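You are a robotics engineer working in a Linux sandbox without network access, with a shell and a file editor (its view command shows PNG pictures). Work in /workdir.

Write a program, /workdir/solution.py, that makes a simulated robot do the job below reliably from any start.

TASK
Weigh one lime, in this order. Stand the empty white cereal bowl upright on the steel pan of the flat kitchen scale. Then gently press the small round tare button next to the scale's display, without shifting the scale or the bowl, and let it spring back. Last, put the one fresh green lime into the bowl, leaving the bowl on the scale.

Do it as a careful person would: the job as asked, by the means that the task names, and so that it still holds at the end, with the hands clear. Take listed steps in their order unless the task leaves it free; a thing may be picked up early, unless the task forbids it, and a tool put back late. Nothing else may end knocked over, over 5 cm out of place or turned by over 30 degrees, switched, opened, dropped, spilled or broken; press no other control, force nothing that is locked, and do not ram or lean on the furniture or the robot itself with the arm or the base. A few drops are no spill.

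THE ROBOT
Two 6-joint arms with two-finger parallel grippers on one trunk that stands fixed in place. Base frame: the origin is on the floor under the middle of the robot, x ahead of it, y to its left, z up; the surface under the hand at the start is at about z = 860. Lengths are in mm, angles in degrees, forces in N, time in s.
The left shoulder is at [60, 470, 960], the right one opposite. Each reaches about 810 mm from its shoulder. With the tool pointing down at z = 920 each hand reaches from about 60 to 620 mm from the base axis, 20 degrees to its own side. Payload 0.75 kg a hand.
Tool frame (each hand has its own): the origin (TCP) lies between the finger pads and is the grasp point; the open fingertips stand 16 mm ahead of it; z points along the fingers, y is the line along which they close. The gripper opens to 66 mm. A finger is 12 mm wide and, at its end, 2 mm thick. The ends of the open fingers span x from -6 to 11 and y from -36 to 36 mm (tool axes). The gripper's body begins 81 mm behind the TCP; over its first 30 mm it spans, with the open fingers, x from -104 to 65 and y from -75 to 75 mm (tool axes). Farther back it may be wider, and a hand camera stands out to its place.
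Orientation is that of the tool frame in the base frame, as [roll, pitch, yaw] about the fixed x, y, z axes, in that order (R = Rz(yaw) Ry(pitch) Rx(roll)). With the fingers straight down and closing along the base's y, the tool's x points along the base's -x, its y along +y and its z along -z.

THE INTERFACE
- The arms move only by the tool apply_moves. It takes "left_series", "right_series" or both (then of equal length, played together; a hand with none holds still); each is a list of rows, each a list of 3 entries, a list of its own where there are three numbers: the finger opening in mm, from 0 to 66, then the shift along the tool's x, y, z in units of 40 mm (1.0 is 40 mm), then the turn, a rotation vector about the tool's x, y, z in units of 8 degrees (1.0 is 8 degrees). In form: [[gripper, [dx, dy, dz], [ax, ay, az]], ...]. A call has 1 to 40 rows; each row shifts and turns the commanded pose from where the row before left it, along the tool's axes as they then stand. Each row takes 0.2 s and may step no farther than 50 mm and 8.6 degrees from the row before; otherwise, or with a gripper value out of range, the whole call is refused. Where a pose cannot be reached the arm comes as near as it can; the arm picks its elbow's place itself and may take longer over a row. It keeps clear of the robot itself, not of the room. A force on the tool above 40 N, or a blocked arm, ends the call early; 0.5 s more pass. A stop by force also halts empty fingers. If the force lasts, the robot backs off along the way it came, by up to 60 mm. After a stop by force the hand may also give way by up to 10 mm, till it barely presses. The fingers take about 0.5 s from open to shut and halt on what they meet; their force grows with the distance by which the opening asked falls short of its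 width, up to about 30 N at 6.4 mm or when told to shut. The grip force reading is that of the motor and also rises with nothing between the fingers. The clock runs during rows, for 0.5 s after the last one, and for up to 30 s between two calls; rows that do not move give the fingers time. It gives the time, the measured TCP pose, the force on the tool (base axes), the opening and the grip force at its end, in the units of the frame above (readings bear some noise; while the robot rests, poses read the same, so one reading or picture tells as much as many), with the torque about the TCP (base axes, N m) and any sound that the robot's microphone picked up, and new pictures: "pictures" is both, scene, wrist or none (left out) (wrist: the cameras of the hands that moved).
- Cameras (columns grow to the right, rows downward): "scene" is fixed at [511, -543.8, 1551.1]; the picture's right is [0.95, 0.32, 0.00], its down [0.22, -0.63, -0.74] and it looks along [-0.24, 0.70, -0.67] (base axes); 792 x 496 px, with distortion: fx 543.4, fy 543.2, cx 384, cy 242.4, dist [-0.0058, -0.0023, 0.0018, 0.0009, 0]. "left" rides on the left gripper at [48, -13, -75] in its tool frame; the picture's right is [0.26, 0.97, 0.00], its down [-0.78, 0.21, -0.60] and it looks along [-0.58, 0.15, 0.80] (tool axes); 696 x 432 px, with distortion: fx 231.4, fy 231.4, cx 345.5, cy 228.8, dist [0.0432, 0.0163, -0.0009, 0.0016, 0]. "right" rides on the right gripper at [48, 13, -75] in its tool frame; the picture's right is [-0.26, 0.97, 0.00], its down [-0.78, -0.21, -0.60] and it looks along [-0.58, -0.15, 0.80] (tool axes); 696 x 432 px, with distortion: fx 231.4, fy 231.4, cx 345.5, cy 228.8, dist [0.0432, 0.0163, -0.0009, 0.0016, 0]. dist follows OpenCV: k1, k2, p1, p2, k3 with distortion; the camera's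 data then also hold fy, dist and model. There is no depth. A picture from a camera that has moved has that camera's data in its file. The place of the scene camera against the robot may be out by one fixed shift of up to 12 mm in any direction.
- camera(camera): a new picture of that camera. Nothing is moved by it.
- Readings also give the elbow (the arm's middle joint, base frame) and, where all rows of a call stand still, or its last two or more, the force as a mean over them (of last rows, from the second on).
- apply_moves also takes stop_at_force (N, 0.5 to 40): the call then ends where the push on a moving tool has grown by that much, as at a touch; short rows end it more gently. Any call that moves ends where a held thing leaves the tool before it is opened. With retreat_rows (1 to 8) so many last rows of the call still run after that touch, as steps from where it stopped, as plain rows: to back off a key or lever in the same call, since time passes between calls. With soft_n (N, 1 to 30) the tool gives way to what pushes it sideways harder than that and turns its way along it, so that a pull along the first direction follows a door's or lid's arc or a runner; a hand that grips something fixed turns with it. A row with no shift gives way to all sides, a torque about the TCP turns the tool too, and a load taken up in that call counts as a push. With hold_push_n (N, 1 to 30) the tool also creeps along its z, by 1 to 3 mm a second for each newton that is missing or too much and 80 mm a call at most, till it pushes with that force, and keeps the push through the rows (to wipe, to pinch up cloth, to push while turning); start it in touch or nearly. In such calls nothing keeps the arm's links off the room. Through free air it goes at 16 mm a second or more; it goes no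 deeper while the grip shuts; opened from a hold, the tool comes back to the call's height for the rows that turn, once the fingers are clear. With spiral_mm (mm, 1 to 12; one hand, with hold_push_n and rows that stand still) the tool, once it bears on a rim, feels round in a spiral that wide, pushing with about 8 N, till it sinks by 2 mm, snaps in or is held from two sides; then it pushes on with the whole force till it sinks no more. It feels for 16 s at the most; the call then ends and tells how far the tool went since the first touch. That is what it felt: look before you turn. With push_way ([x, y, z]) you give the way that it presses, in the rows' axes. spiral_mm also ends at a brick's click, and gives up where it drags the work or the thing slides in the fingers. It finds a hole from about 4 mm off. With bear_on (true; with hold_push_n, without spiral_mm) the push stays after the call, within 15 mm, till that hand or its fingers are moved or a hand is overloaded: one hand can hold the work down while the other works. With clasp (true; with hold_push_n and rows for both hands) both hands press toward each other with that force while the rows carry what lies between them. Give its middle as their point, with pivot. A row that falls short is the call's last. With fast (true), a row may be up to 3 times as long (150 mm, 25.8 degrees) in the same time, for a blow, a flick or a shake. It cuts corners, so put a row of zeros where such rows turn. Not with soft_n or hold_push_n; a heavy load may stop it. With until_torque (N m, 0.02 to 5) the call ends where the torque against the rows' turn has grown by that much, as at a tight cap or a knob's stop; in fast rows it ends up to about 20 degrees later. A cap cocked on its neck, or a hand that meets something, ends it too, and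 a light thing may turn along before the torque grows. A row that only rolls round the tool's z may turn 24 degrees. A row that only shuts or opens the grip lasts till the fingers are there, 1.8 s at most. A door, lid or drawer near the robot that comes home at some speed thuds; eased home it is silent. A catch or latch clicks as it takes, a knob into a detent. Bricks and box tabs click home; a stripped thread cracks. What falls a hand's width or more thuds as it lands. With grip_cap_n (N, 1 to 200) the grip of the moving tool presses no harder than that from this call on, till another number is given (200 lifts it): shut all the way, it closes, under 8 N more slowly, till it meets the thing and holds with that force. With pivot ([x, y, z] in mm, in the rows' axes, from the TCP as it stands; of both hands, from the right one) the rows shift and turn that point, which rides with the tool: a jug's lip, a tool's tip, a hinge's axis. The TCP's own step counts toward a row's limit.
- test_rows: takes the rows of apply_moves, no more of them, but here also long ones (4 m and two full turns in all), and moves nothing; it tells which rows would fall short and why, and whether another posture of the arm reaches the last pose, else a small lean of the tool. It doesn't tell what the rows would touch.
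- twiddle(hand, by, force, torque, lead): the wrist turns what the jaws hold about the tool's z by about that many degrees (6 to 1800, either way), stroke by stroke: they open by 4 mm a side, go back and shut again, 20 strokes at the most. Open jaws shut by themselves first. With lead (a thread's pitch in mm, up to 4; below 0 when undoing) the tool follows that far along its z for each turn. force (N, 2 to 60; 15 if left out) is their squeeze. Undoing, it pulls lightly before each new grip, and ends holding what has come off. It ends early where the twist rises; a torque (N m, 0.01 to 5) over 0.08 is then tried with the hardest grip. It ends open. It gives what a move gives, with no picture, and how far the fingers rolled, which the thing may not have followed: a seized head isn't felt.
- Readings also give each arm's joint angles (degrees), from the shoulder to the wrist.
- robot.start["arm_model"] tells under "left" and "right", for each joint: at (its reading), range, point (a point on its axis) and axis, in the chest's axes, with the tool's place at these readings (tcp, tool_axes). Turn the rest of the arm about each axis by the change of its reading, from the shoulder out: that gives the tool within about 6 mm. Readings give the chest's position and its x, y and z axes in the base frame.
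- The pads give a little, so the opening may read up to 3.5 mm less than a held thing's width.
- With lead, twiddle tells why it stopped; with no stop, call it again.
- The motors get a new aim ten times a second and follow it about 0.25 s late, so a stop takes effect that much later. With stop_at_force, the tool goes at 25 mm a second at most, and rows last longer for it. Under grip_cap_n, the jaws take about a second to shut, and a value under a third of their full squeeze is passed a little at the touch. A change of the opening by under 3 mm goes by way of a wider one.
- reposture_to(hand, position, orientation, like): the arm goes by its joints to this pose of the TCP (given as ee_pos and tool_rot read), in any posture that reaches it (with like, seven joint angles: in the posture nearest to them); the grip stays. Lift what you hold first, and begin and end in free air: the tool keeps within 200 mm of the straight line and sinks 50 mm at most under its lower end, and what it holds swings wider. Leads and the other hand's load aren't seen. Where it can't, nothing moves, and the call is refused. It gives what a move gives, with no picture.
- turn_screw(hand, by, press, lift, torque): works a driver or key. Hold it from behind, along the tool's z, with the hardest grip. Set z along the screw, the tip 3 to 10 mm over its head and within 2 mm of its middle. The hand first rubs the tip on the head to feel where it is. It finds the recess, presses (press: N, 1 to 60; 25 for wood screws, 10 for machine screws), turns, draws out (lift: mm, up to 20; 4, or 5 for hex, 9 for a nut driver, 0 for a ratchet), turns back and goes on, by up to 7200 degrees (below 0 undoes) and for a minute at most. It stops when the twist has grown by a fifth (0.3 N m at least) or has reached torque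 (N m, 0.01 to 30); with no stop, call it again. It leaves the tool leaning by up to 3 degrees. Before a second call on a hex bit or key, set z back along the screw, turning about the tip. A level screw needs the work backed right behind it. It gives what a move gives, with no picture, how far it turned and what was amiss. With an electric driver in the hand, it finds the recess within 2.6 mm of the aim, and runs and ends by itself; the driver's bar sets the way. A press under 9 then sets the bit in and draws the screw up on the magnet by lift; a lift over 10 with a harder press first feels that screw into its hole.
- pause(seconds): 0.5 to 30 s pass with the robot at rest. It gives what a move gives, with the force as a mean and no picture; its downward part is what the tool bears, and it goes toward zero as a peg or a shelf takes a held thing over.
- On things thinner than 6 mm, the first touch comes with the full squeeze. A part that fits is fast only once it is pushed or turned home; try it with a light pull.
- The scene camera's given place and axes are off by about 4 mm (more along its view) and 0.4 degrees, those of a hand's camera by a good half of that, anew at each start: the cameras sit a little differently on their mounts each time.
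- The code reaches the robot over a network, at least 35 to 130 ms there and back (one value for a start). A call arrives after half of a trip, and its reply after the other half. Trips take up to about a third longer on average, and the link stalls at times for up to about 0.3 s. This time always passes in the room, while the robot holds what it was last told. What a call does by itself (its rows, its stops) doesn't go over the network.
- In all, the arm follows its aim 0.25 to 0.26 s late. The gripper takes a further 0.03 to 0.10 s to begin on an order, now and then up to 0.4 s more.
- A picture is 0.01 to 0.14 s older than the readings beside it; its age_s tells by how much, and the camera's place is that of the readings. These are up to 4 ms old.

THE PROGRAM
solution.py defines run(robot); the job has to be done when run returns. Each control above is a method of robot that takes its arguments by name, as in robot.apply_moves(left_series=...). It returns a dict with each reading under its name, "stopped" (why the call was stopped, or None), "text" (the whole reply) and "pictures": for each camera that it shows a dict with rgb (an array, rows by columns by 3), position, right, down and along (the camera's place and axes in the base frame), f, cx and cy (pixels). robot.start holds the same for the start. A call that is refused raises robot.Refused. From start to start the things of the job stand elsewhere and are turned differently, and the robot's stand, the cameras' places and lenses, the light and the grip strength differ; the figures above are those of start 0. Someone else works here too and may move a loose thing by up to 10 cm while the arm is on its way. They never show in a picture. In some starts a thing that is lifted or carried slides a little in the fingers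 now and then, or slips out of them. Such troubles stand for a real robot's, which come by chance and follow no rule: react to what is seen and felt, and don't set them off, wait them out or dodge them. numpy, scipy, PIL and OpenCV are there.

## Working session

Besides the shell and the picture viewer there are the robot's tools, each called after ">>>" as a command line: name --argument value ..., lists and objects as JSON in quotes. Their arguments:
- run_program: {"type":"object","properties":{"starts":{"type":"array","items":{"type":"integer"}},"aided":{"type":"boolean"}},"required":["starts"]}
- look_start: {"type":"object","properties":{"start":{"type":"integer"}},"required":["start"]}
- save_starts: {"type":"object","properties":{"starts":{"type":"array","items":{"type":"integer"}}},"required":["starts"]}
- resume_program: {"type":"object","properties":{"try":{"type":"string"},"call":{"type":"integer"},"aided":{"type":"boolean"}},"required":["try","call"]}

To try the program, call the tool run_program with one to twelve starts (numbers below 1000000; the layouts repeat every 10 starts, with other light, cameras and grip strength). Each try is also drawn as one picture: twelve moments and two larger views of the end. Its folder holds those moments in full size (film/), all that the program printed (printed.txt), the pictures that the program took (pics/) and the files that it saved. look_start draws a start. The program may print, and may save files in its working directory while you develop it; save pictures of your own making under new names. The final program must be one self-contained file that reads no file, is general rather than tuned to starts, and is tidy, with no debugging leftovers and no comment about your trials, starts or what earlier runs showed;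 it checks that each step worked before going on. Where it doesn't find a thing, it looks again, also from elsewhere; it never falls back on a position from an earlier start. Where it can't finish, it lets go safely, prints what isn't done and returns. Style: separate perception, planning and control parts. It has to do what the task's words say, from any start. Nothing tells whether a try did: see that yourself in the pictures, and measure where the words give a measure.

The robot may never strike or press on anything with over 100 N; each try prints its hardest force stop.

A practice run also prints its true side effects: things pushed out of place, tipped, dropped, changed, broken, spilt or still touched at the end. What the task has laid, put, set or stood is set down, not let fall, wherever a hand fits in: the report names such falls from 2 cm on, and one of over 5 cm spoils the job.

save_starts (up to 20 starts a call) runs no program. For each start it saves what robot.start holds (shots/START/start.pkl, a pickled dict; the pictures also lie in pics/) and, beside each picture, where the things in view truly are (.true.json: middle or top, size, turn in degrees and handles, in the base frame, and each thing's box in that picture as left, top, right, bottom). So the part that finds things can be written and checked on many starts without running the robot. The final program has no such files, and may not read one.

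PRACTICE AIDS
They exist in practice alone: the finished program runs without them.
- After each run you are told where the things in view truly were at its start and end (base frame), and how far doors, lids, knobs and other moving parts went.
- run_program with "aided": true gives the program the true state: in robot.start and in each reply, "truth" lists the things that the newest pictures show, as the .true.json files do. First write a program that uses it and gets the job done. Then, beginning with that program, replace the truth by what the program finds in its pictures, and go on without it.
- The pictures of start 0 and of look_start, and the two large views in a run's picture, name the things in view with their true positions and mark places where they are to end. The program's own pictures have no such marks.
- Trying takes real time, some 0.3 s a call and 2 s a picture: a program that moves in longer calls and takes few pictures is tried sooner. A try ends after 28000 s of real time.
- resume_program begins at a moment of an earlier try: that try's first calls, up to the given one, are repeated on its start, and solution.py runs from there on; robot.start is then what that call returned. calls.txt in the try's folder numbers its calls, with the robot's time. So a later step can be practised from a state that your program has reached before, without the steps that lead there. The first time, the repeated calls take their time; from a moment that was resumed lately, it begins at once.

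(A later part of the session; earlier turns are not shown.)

View /workdir/dev/slip030.png

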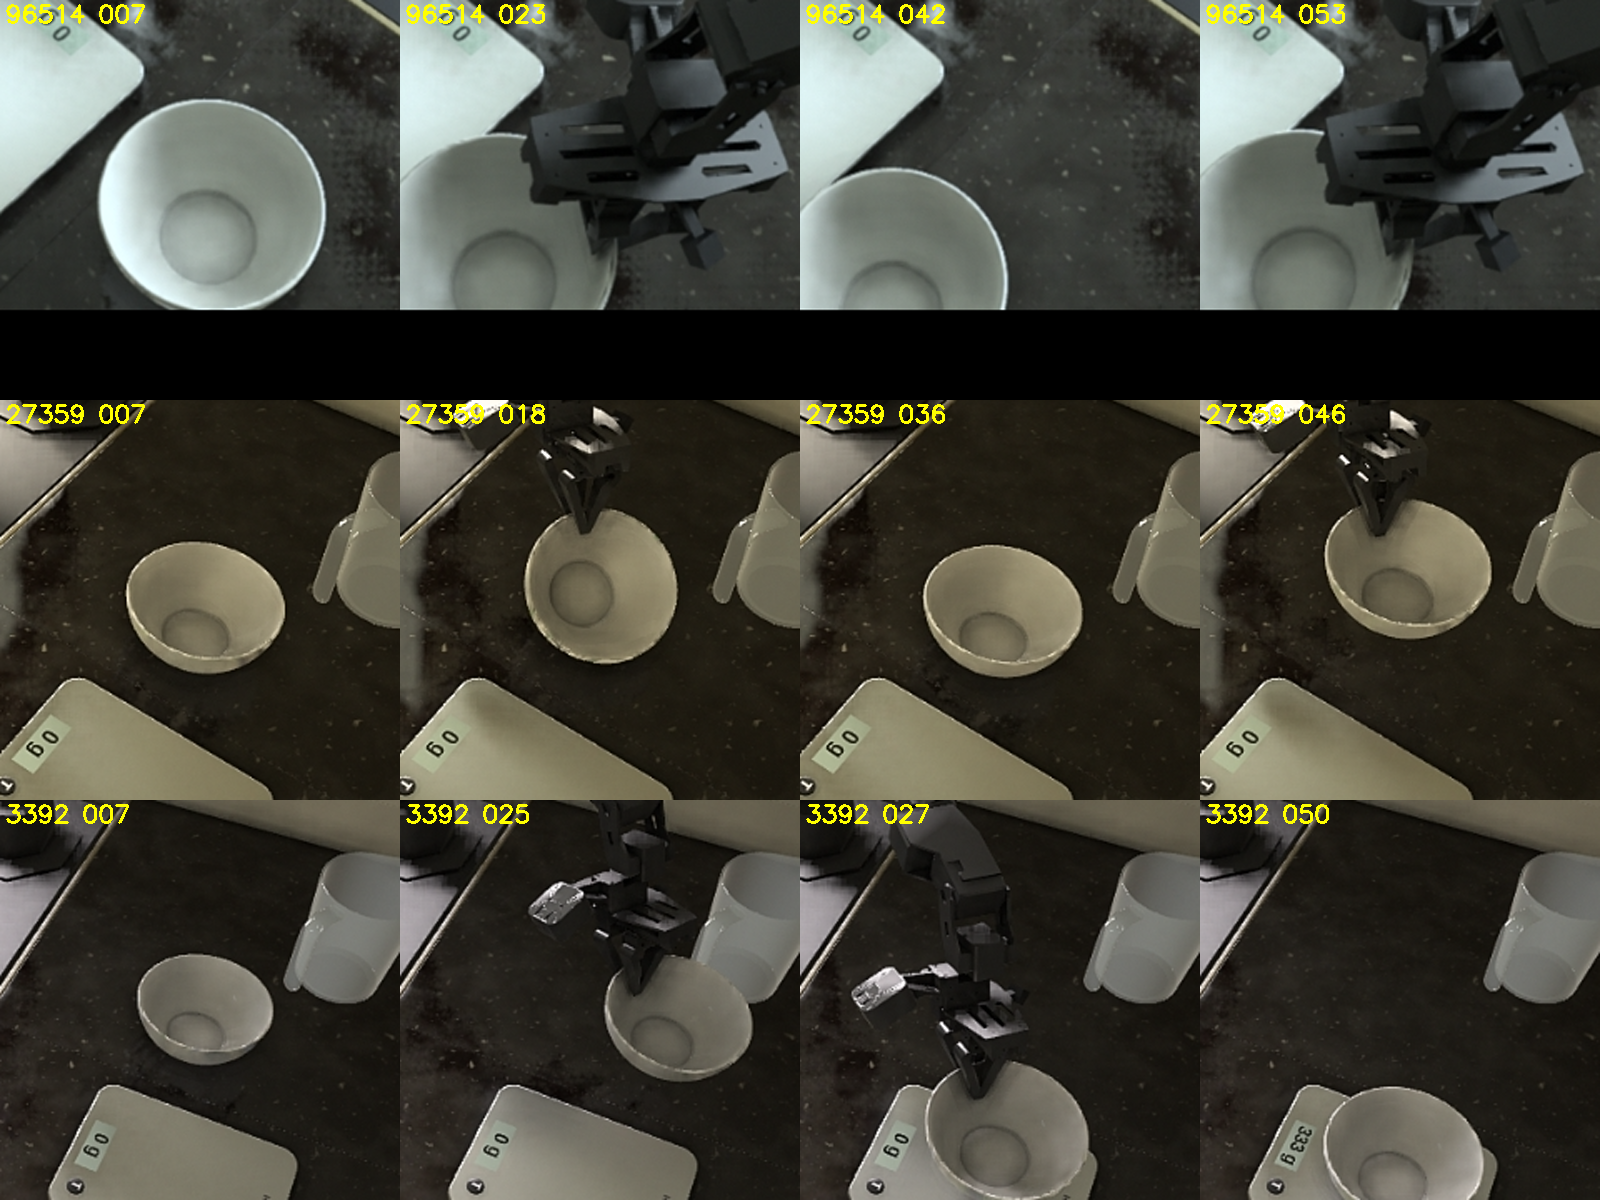

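View /workdir/dev/ends_030.png

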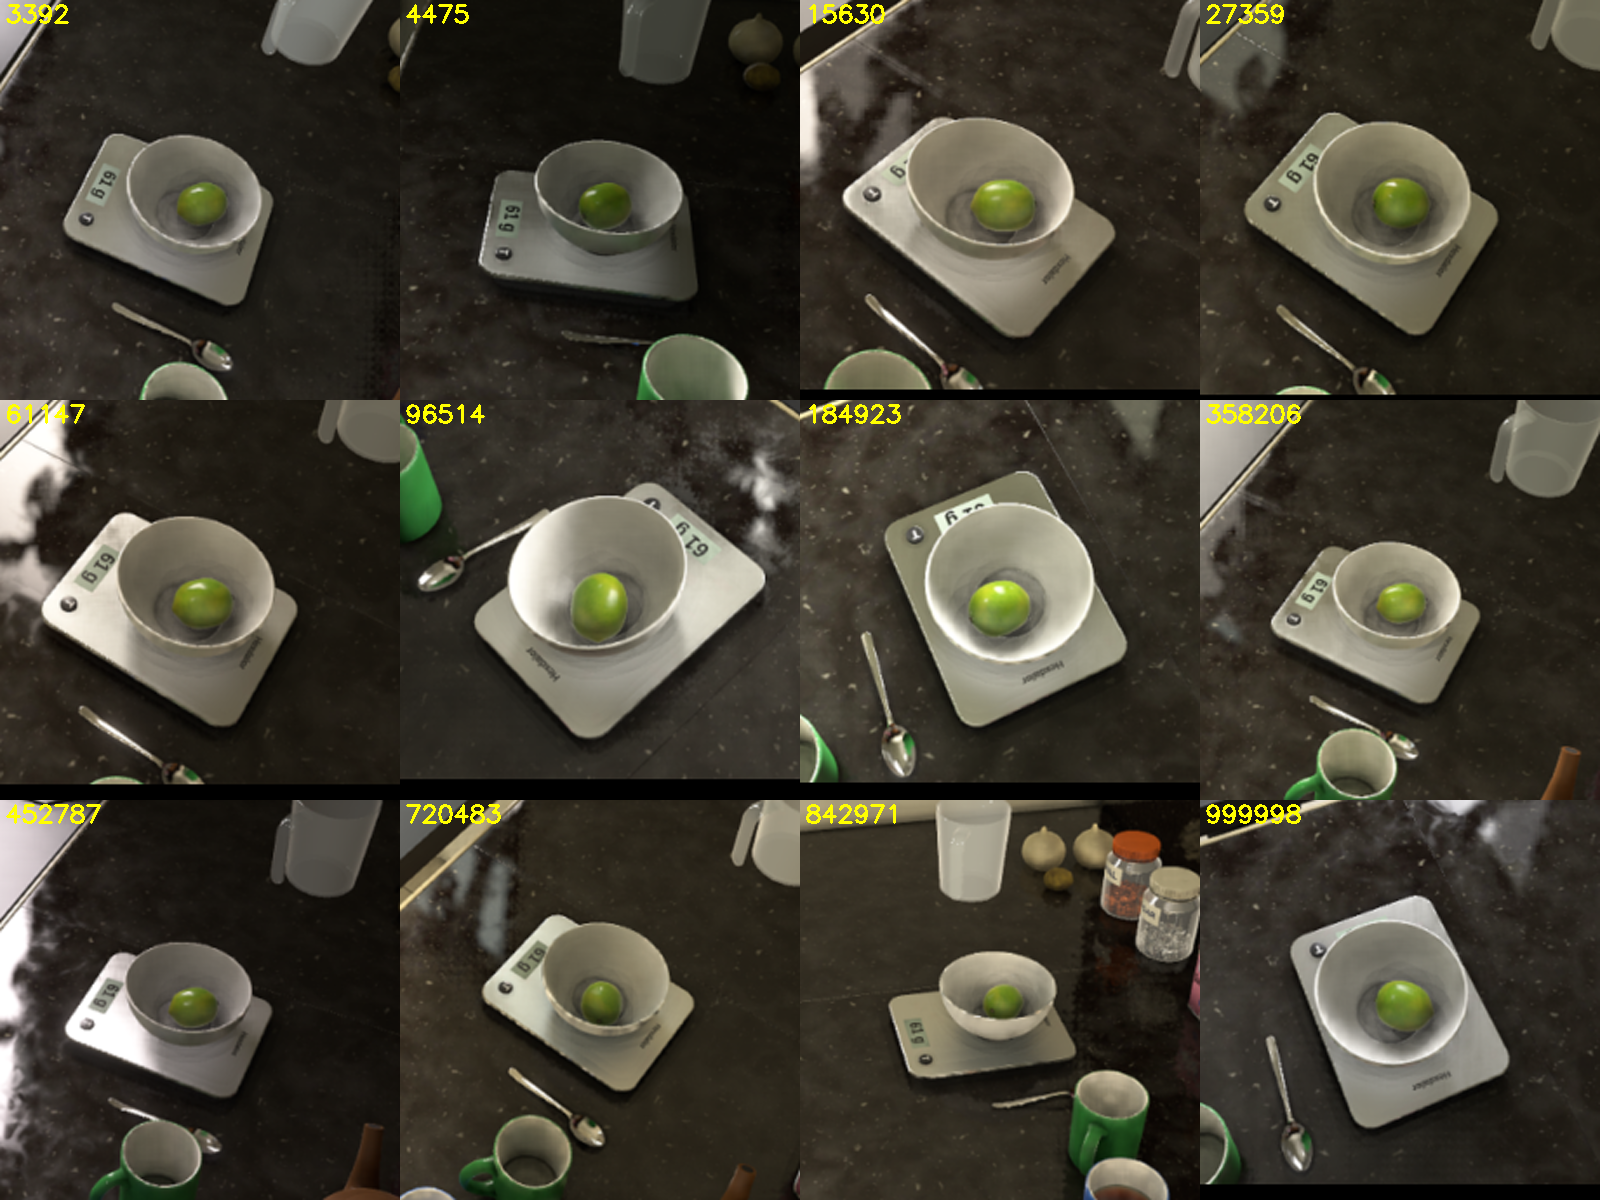

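```bash
cd /workdir && python3 - <<'EOF'
import cv2, numpy as np, glob, re
rows=[]
for d in ('029_start59062','030_start15630','030_start184923','030_start999998'):
    fs=sorted(glob.glob(f'runs/{d}/pics/*.png'))
    sc=[i for i,f in enumerate(fs) if f.endswith('_scene.png')]
    after_tare=fs[sc[-2]-1]
    a=cv2.imread(after_tare); cv2.putText(a,d[9:]+' after tare '+after_tare.split('/')[-1],(5,22),0,0.7,(0,255,255),2)
    film=cv2.imread(f'runs/{d}/film.png')
    b=cv2.resize(film[600:,640:],(696,432)); cv2.putText(b,'end',(5,22),0,0.7,(0,255,255),2)
    a=cv2.resize(a,(696,432))
    rows.append(np.hstack([a,b]))
cv2.imwrite('dev/tare_check.png',np.vstack(rows))
EOF
```

```text
(no output)
```

View /workdir/dev/tare_check.png

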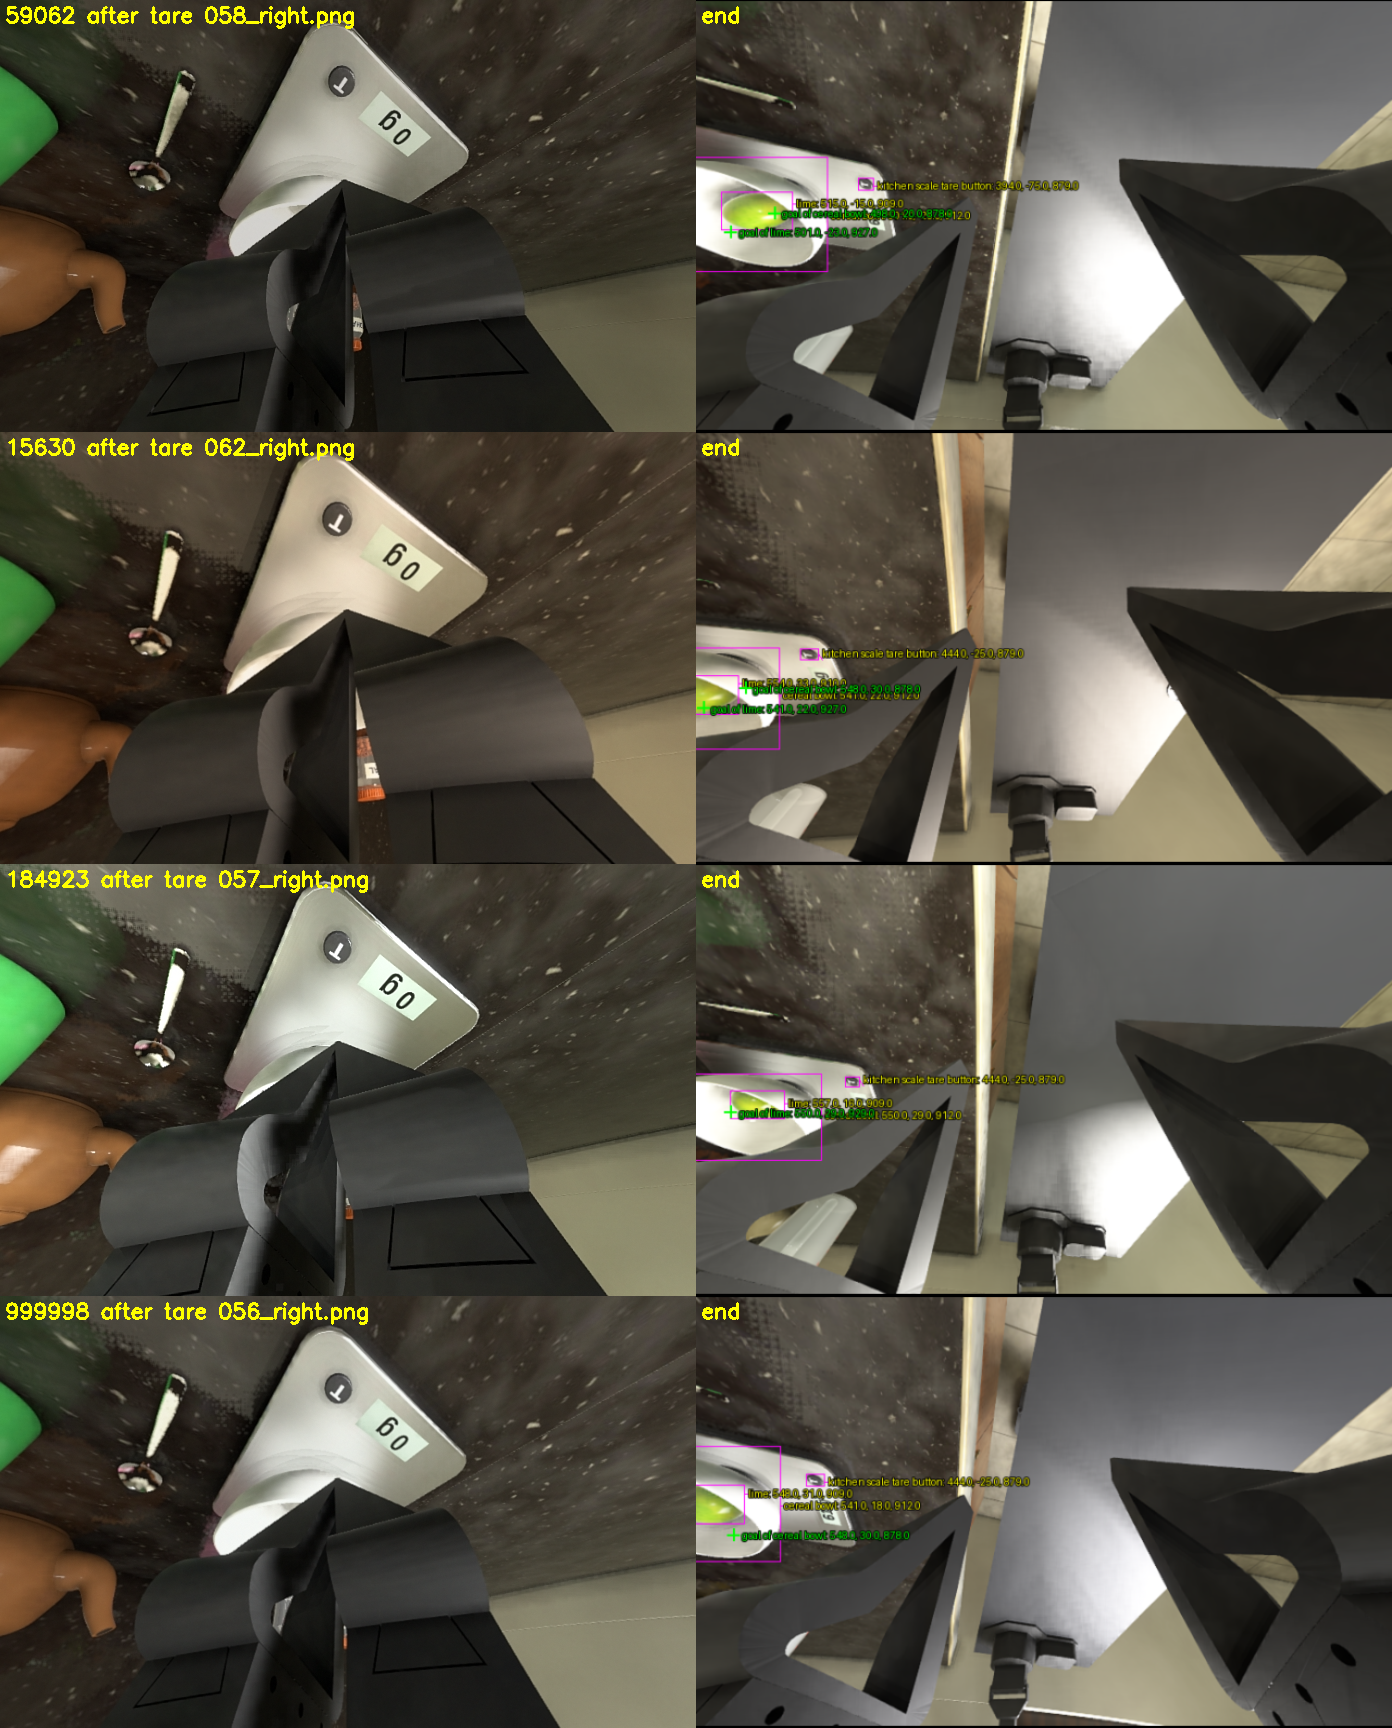

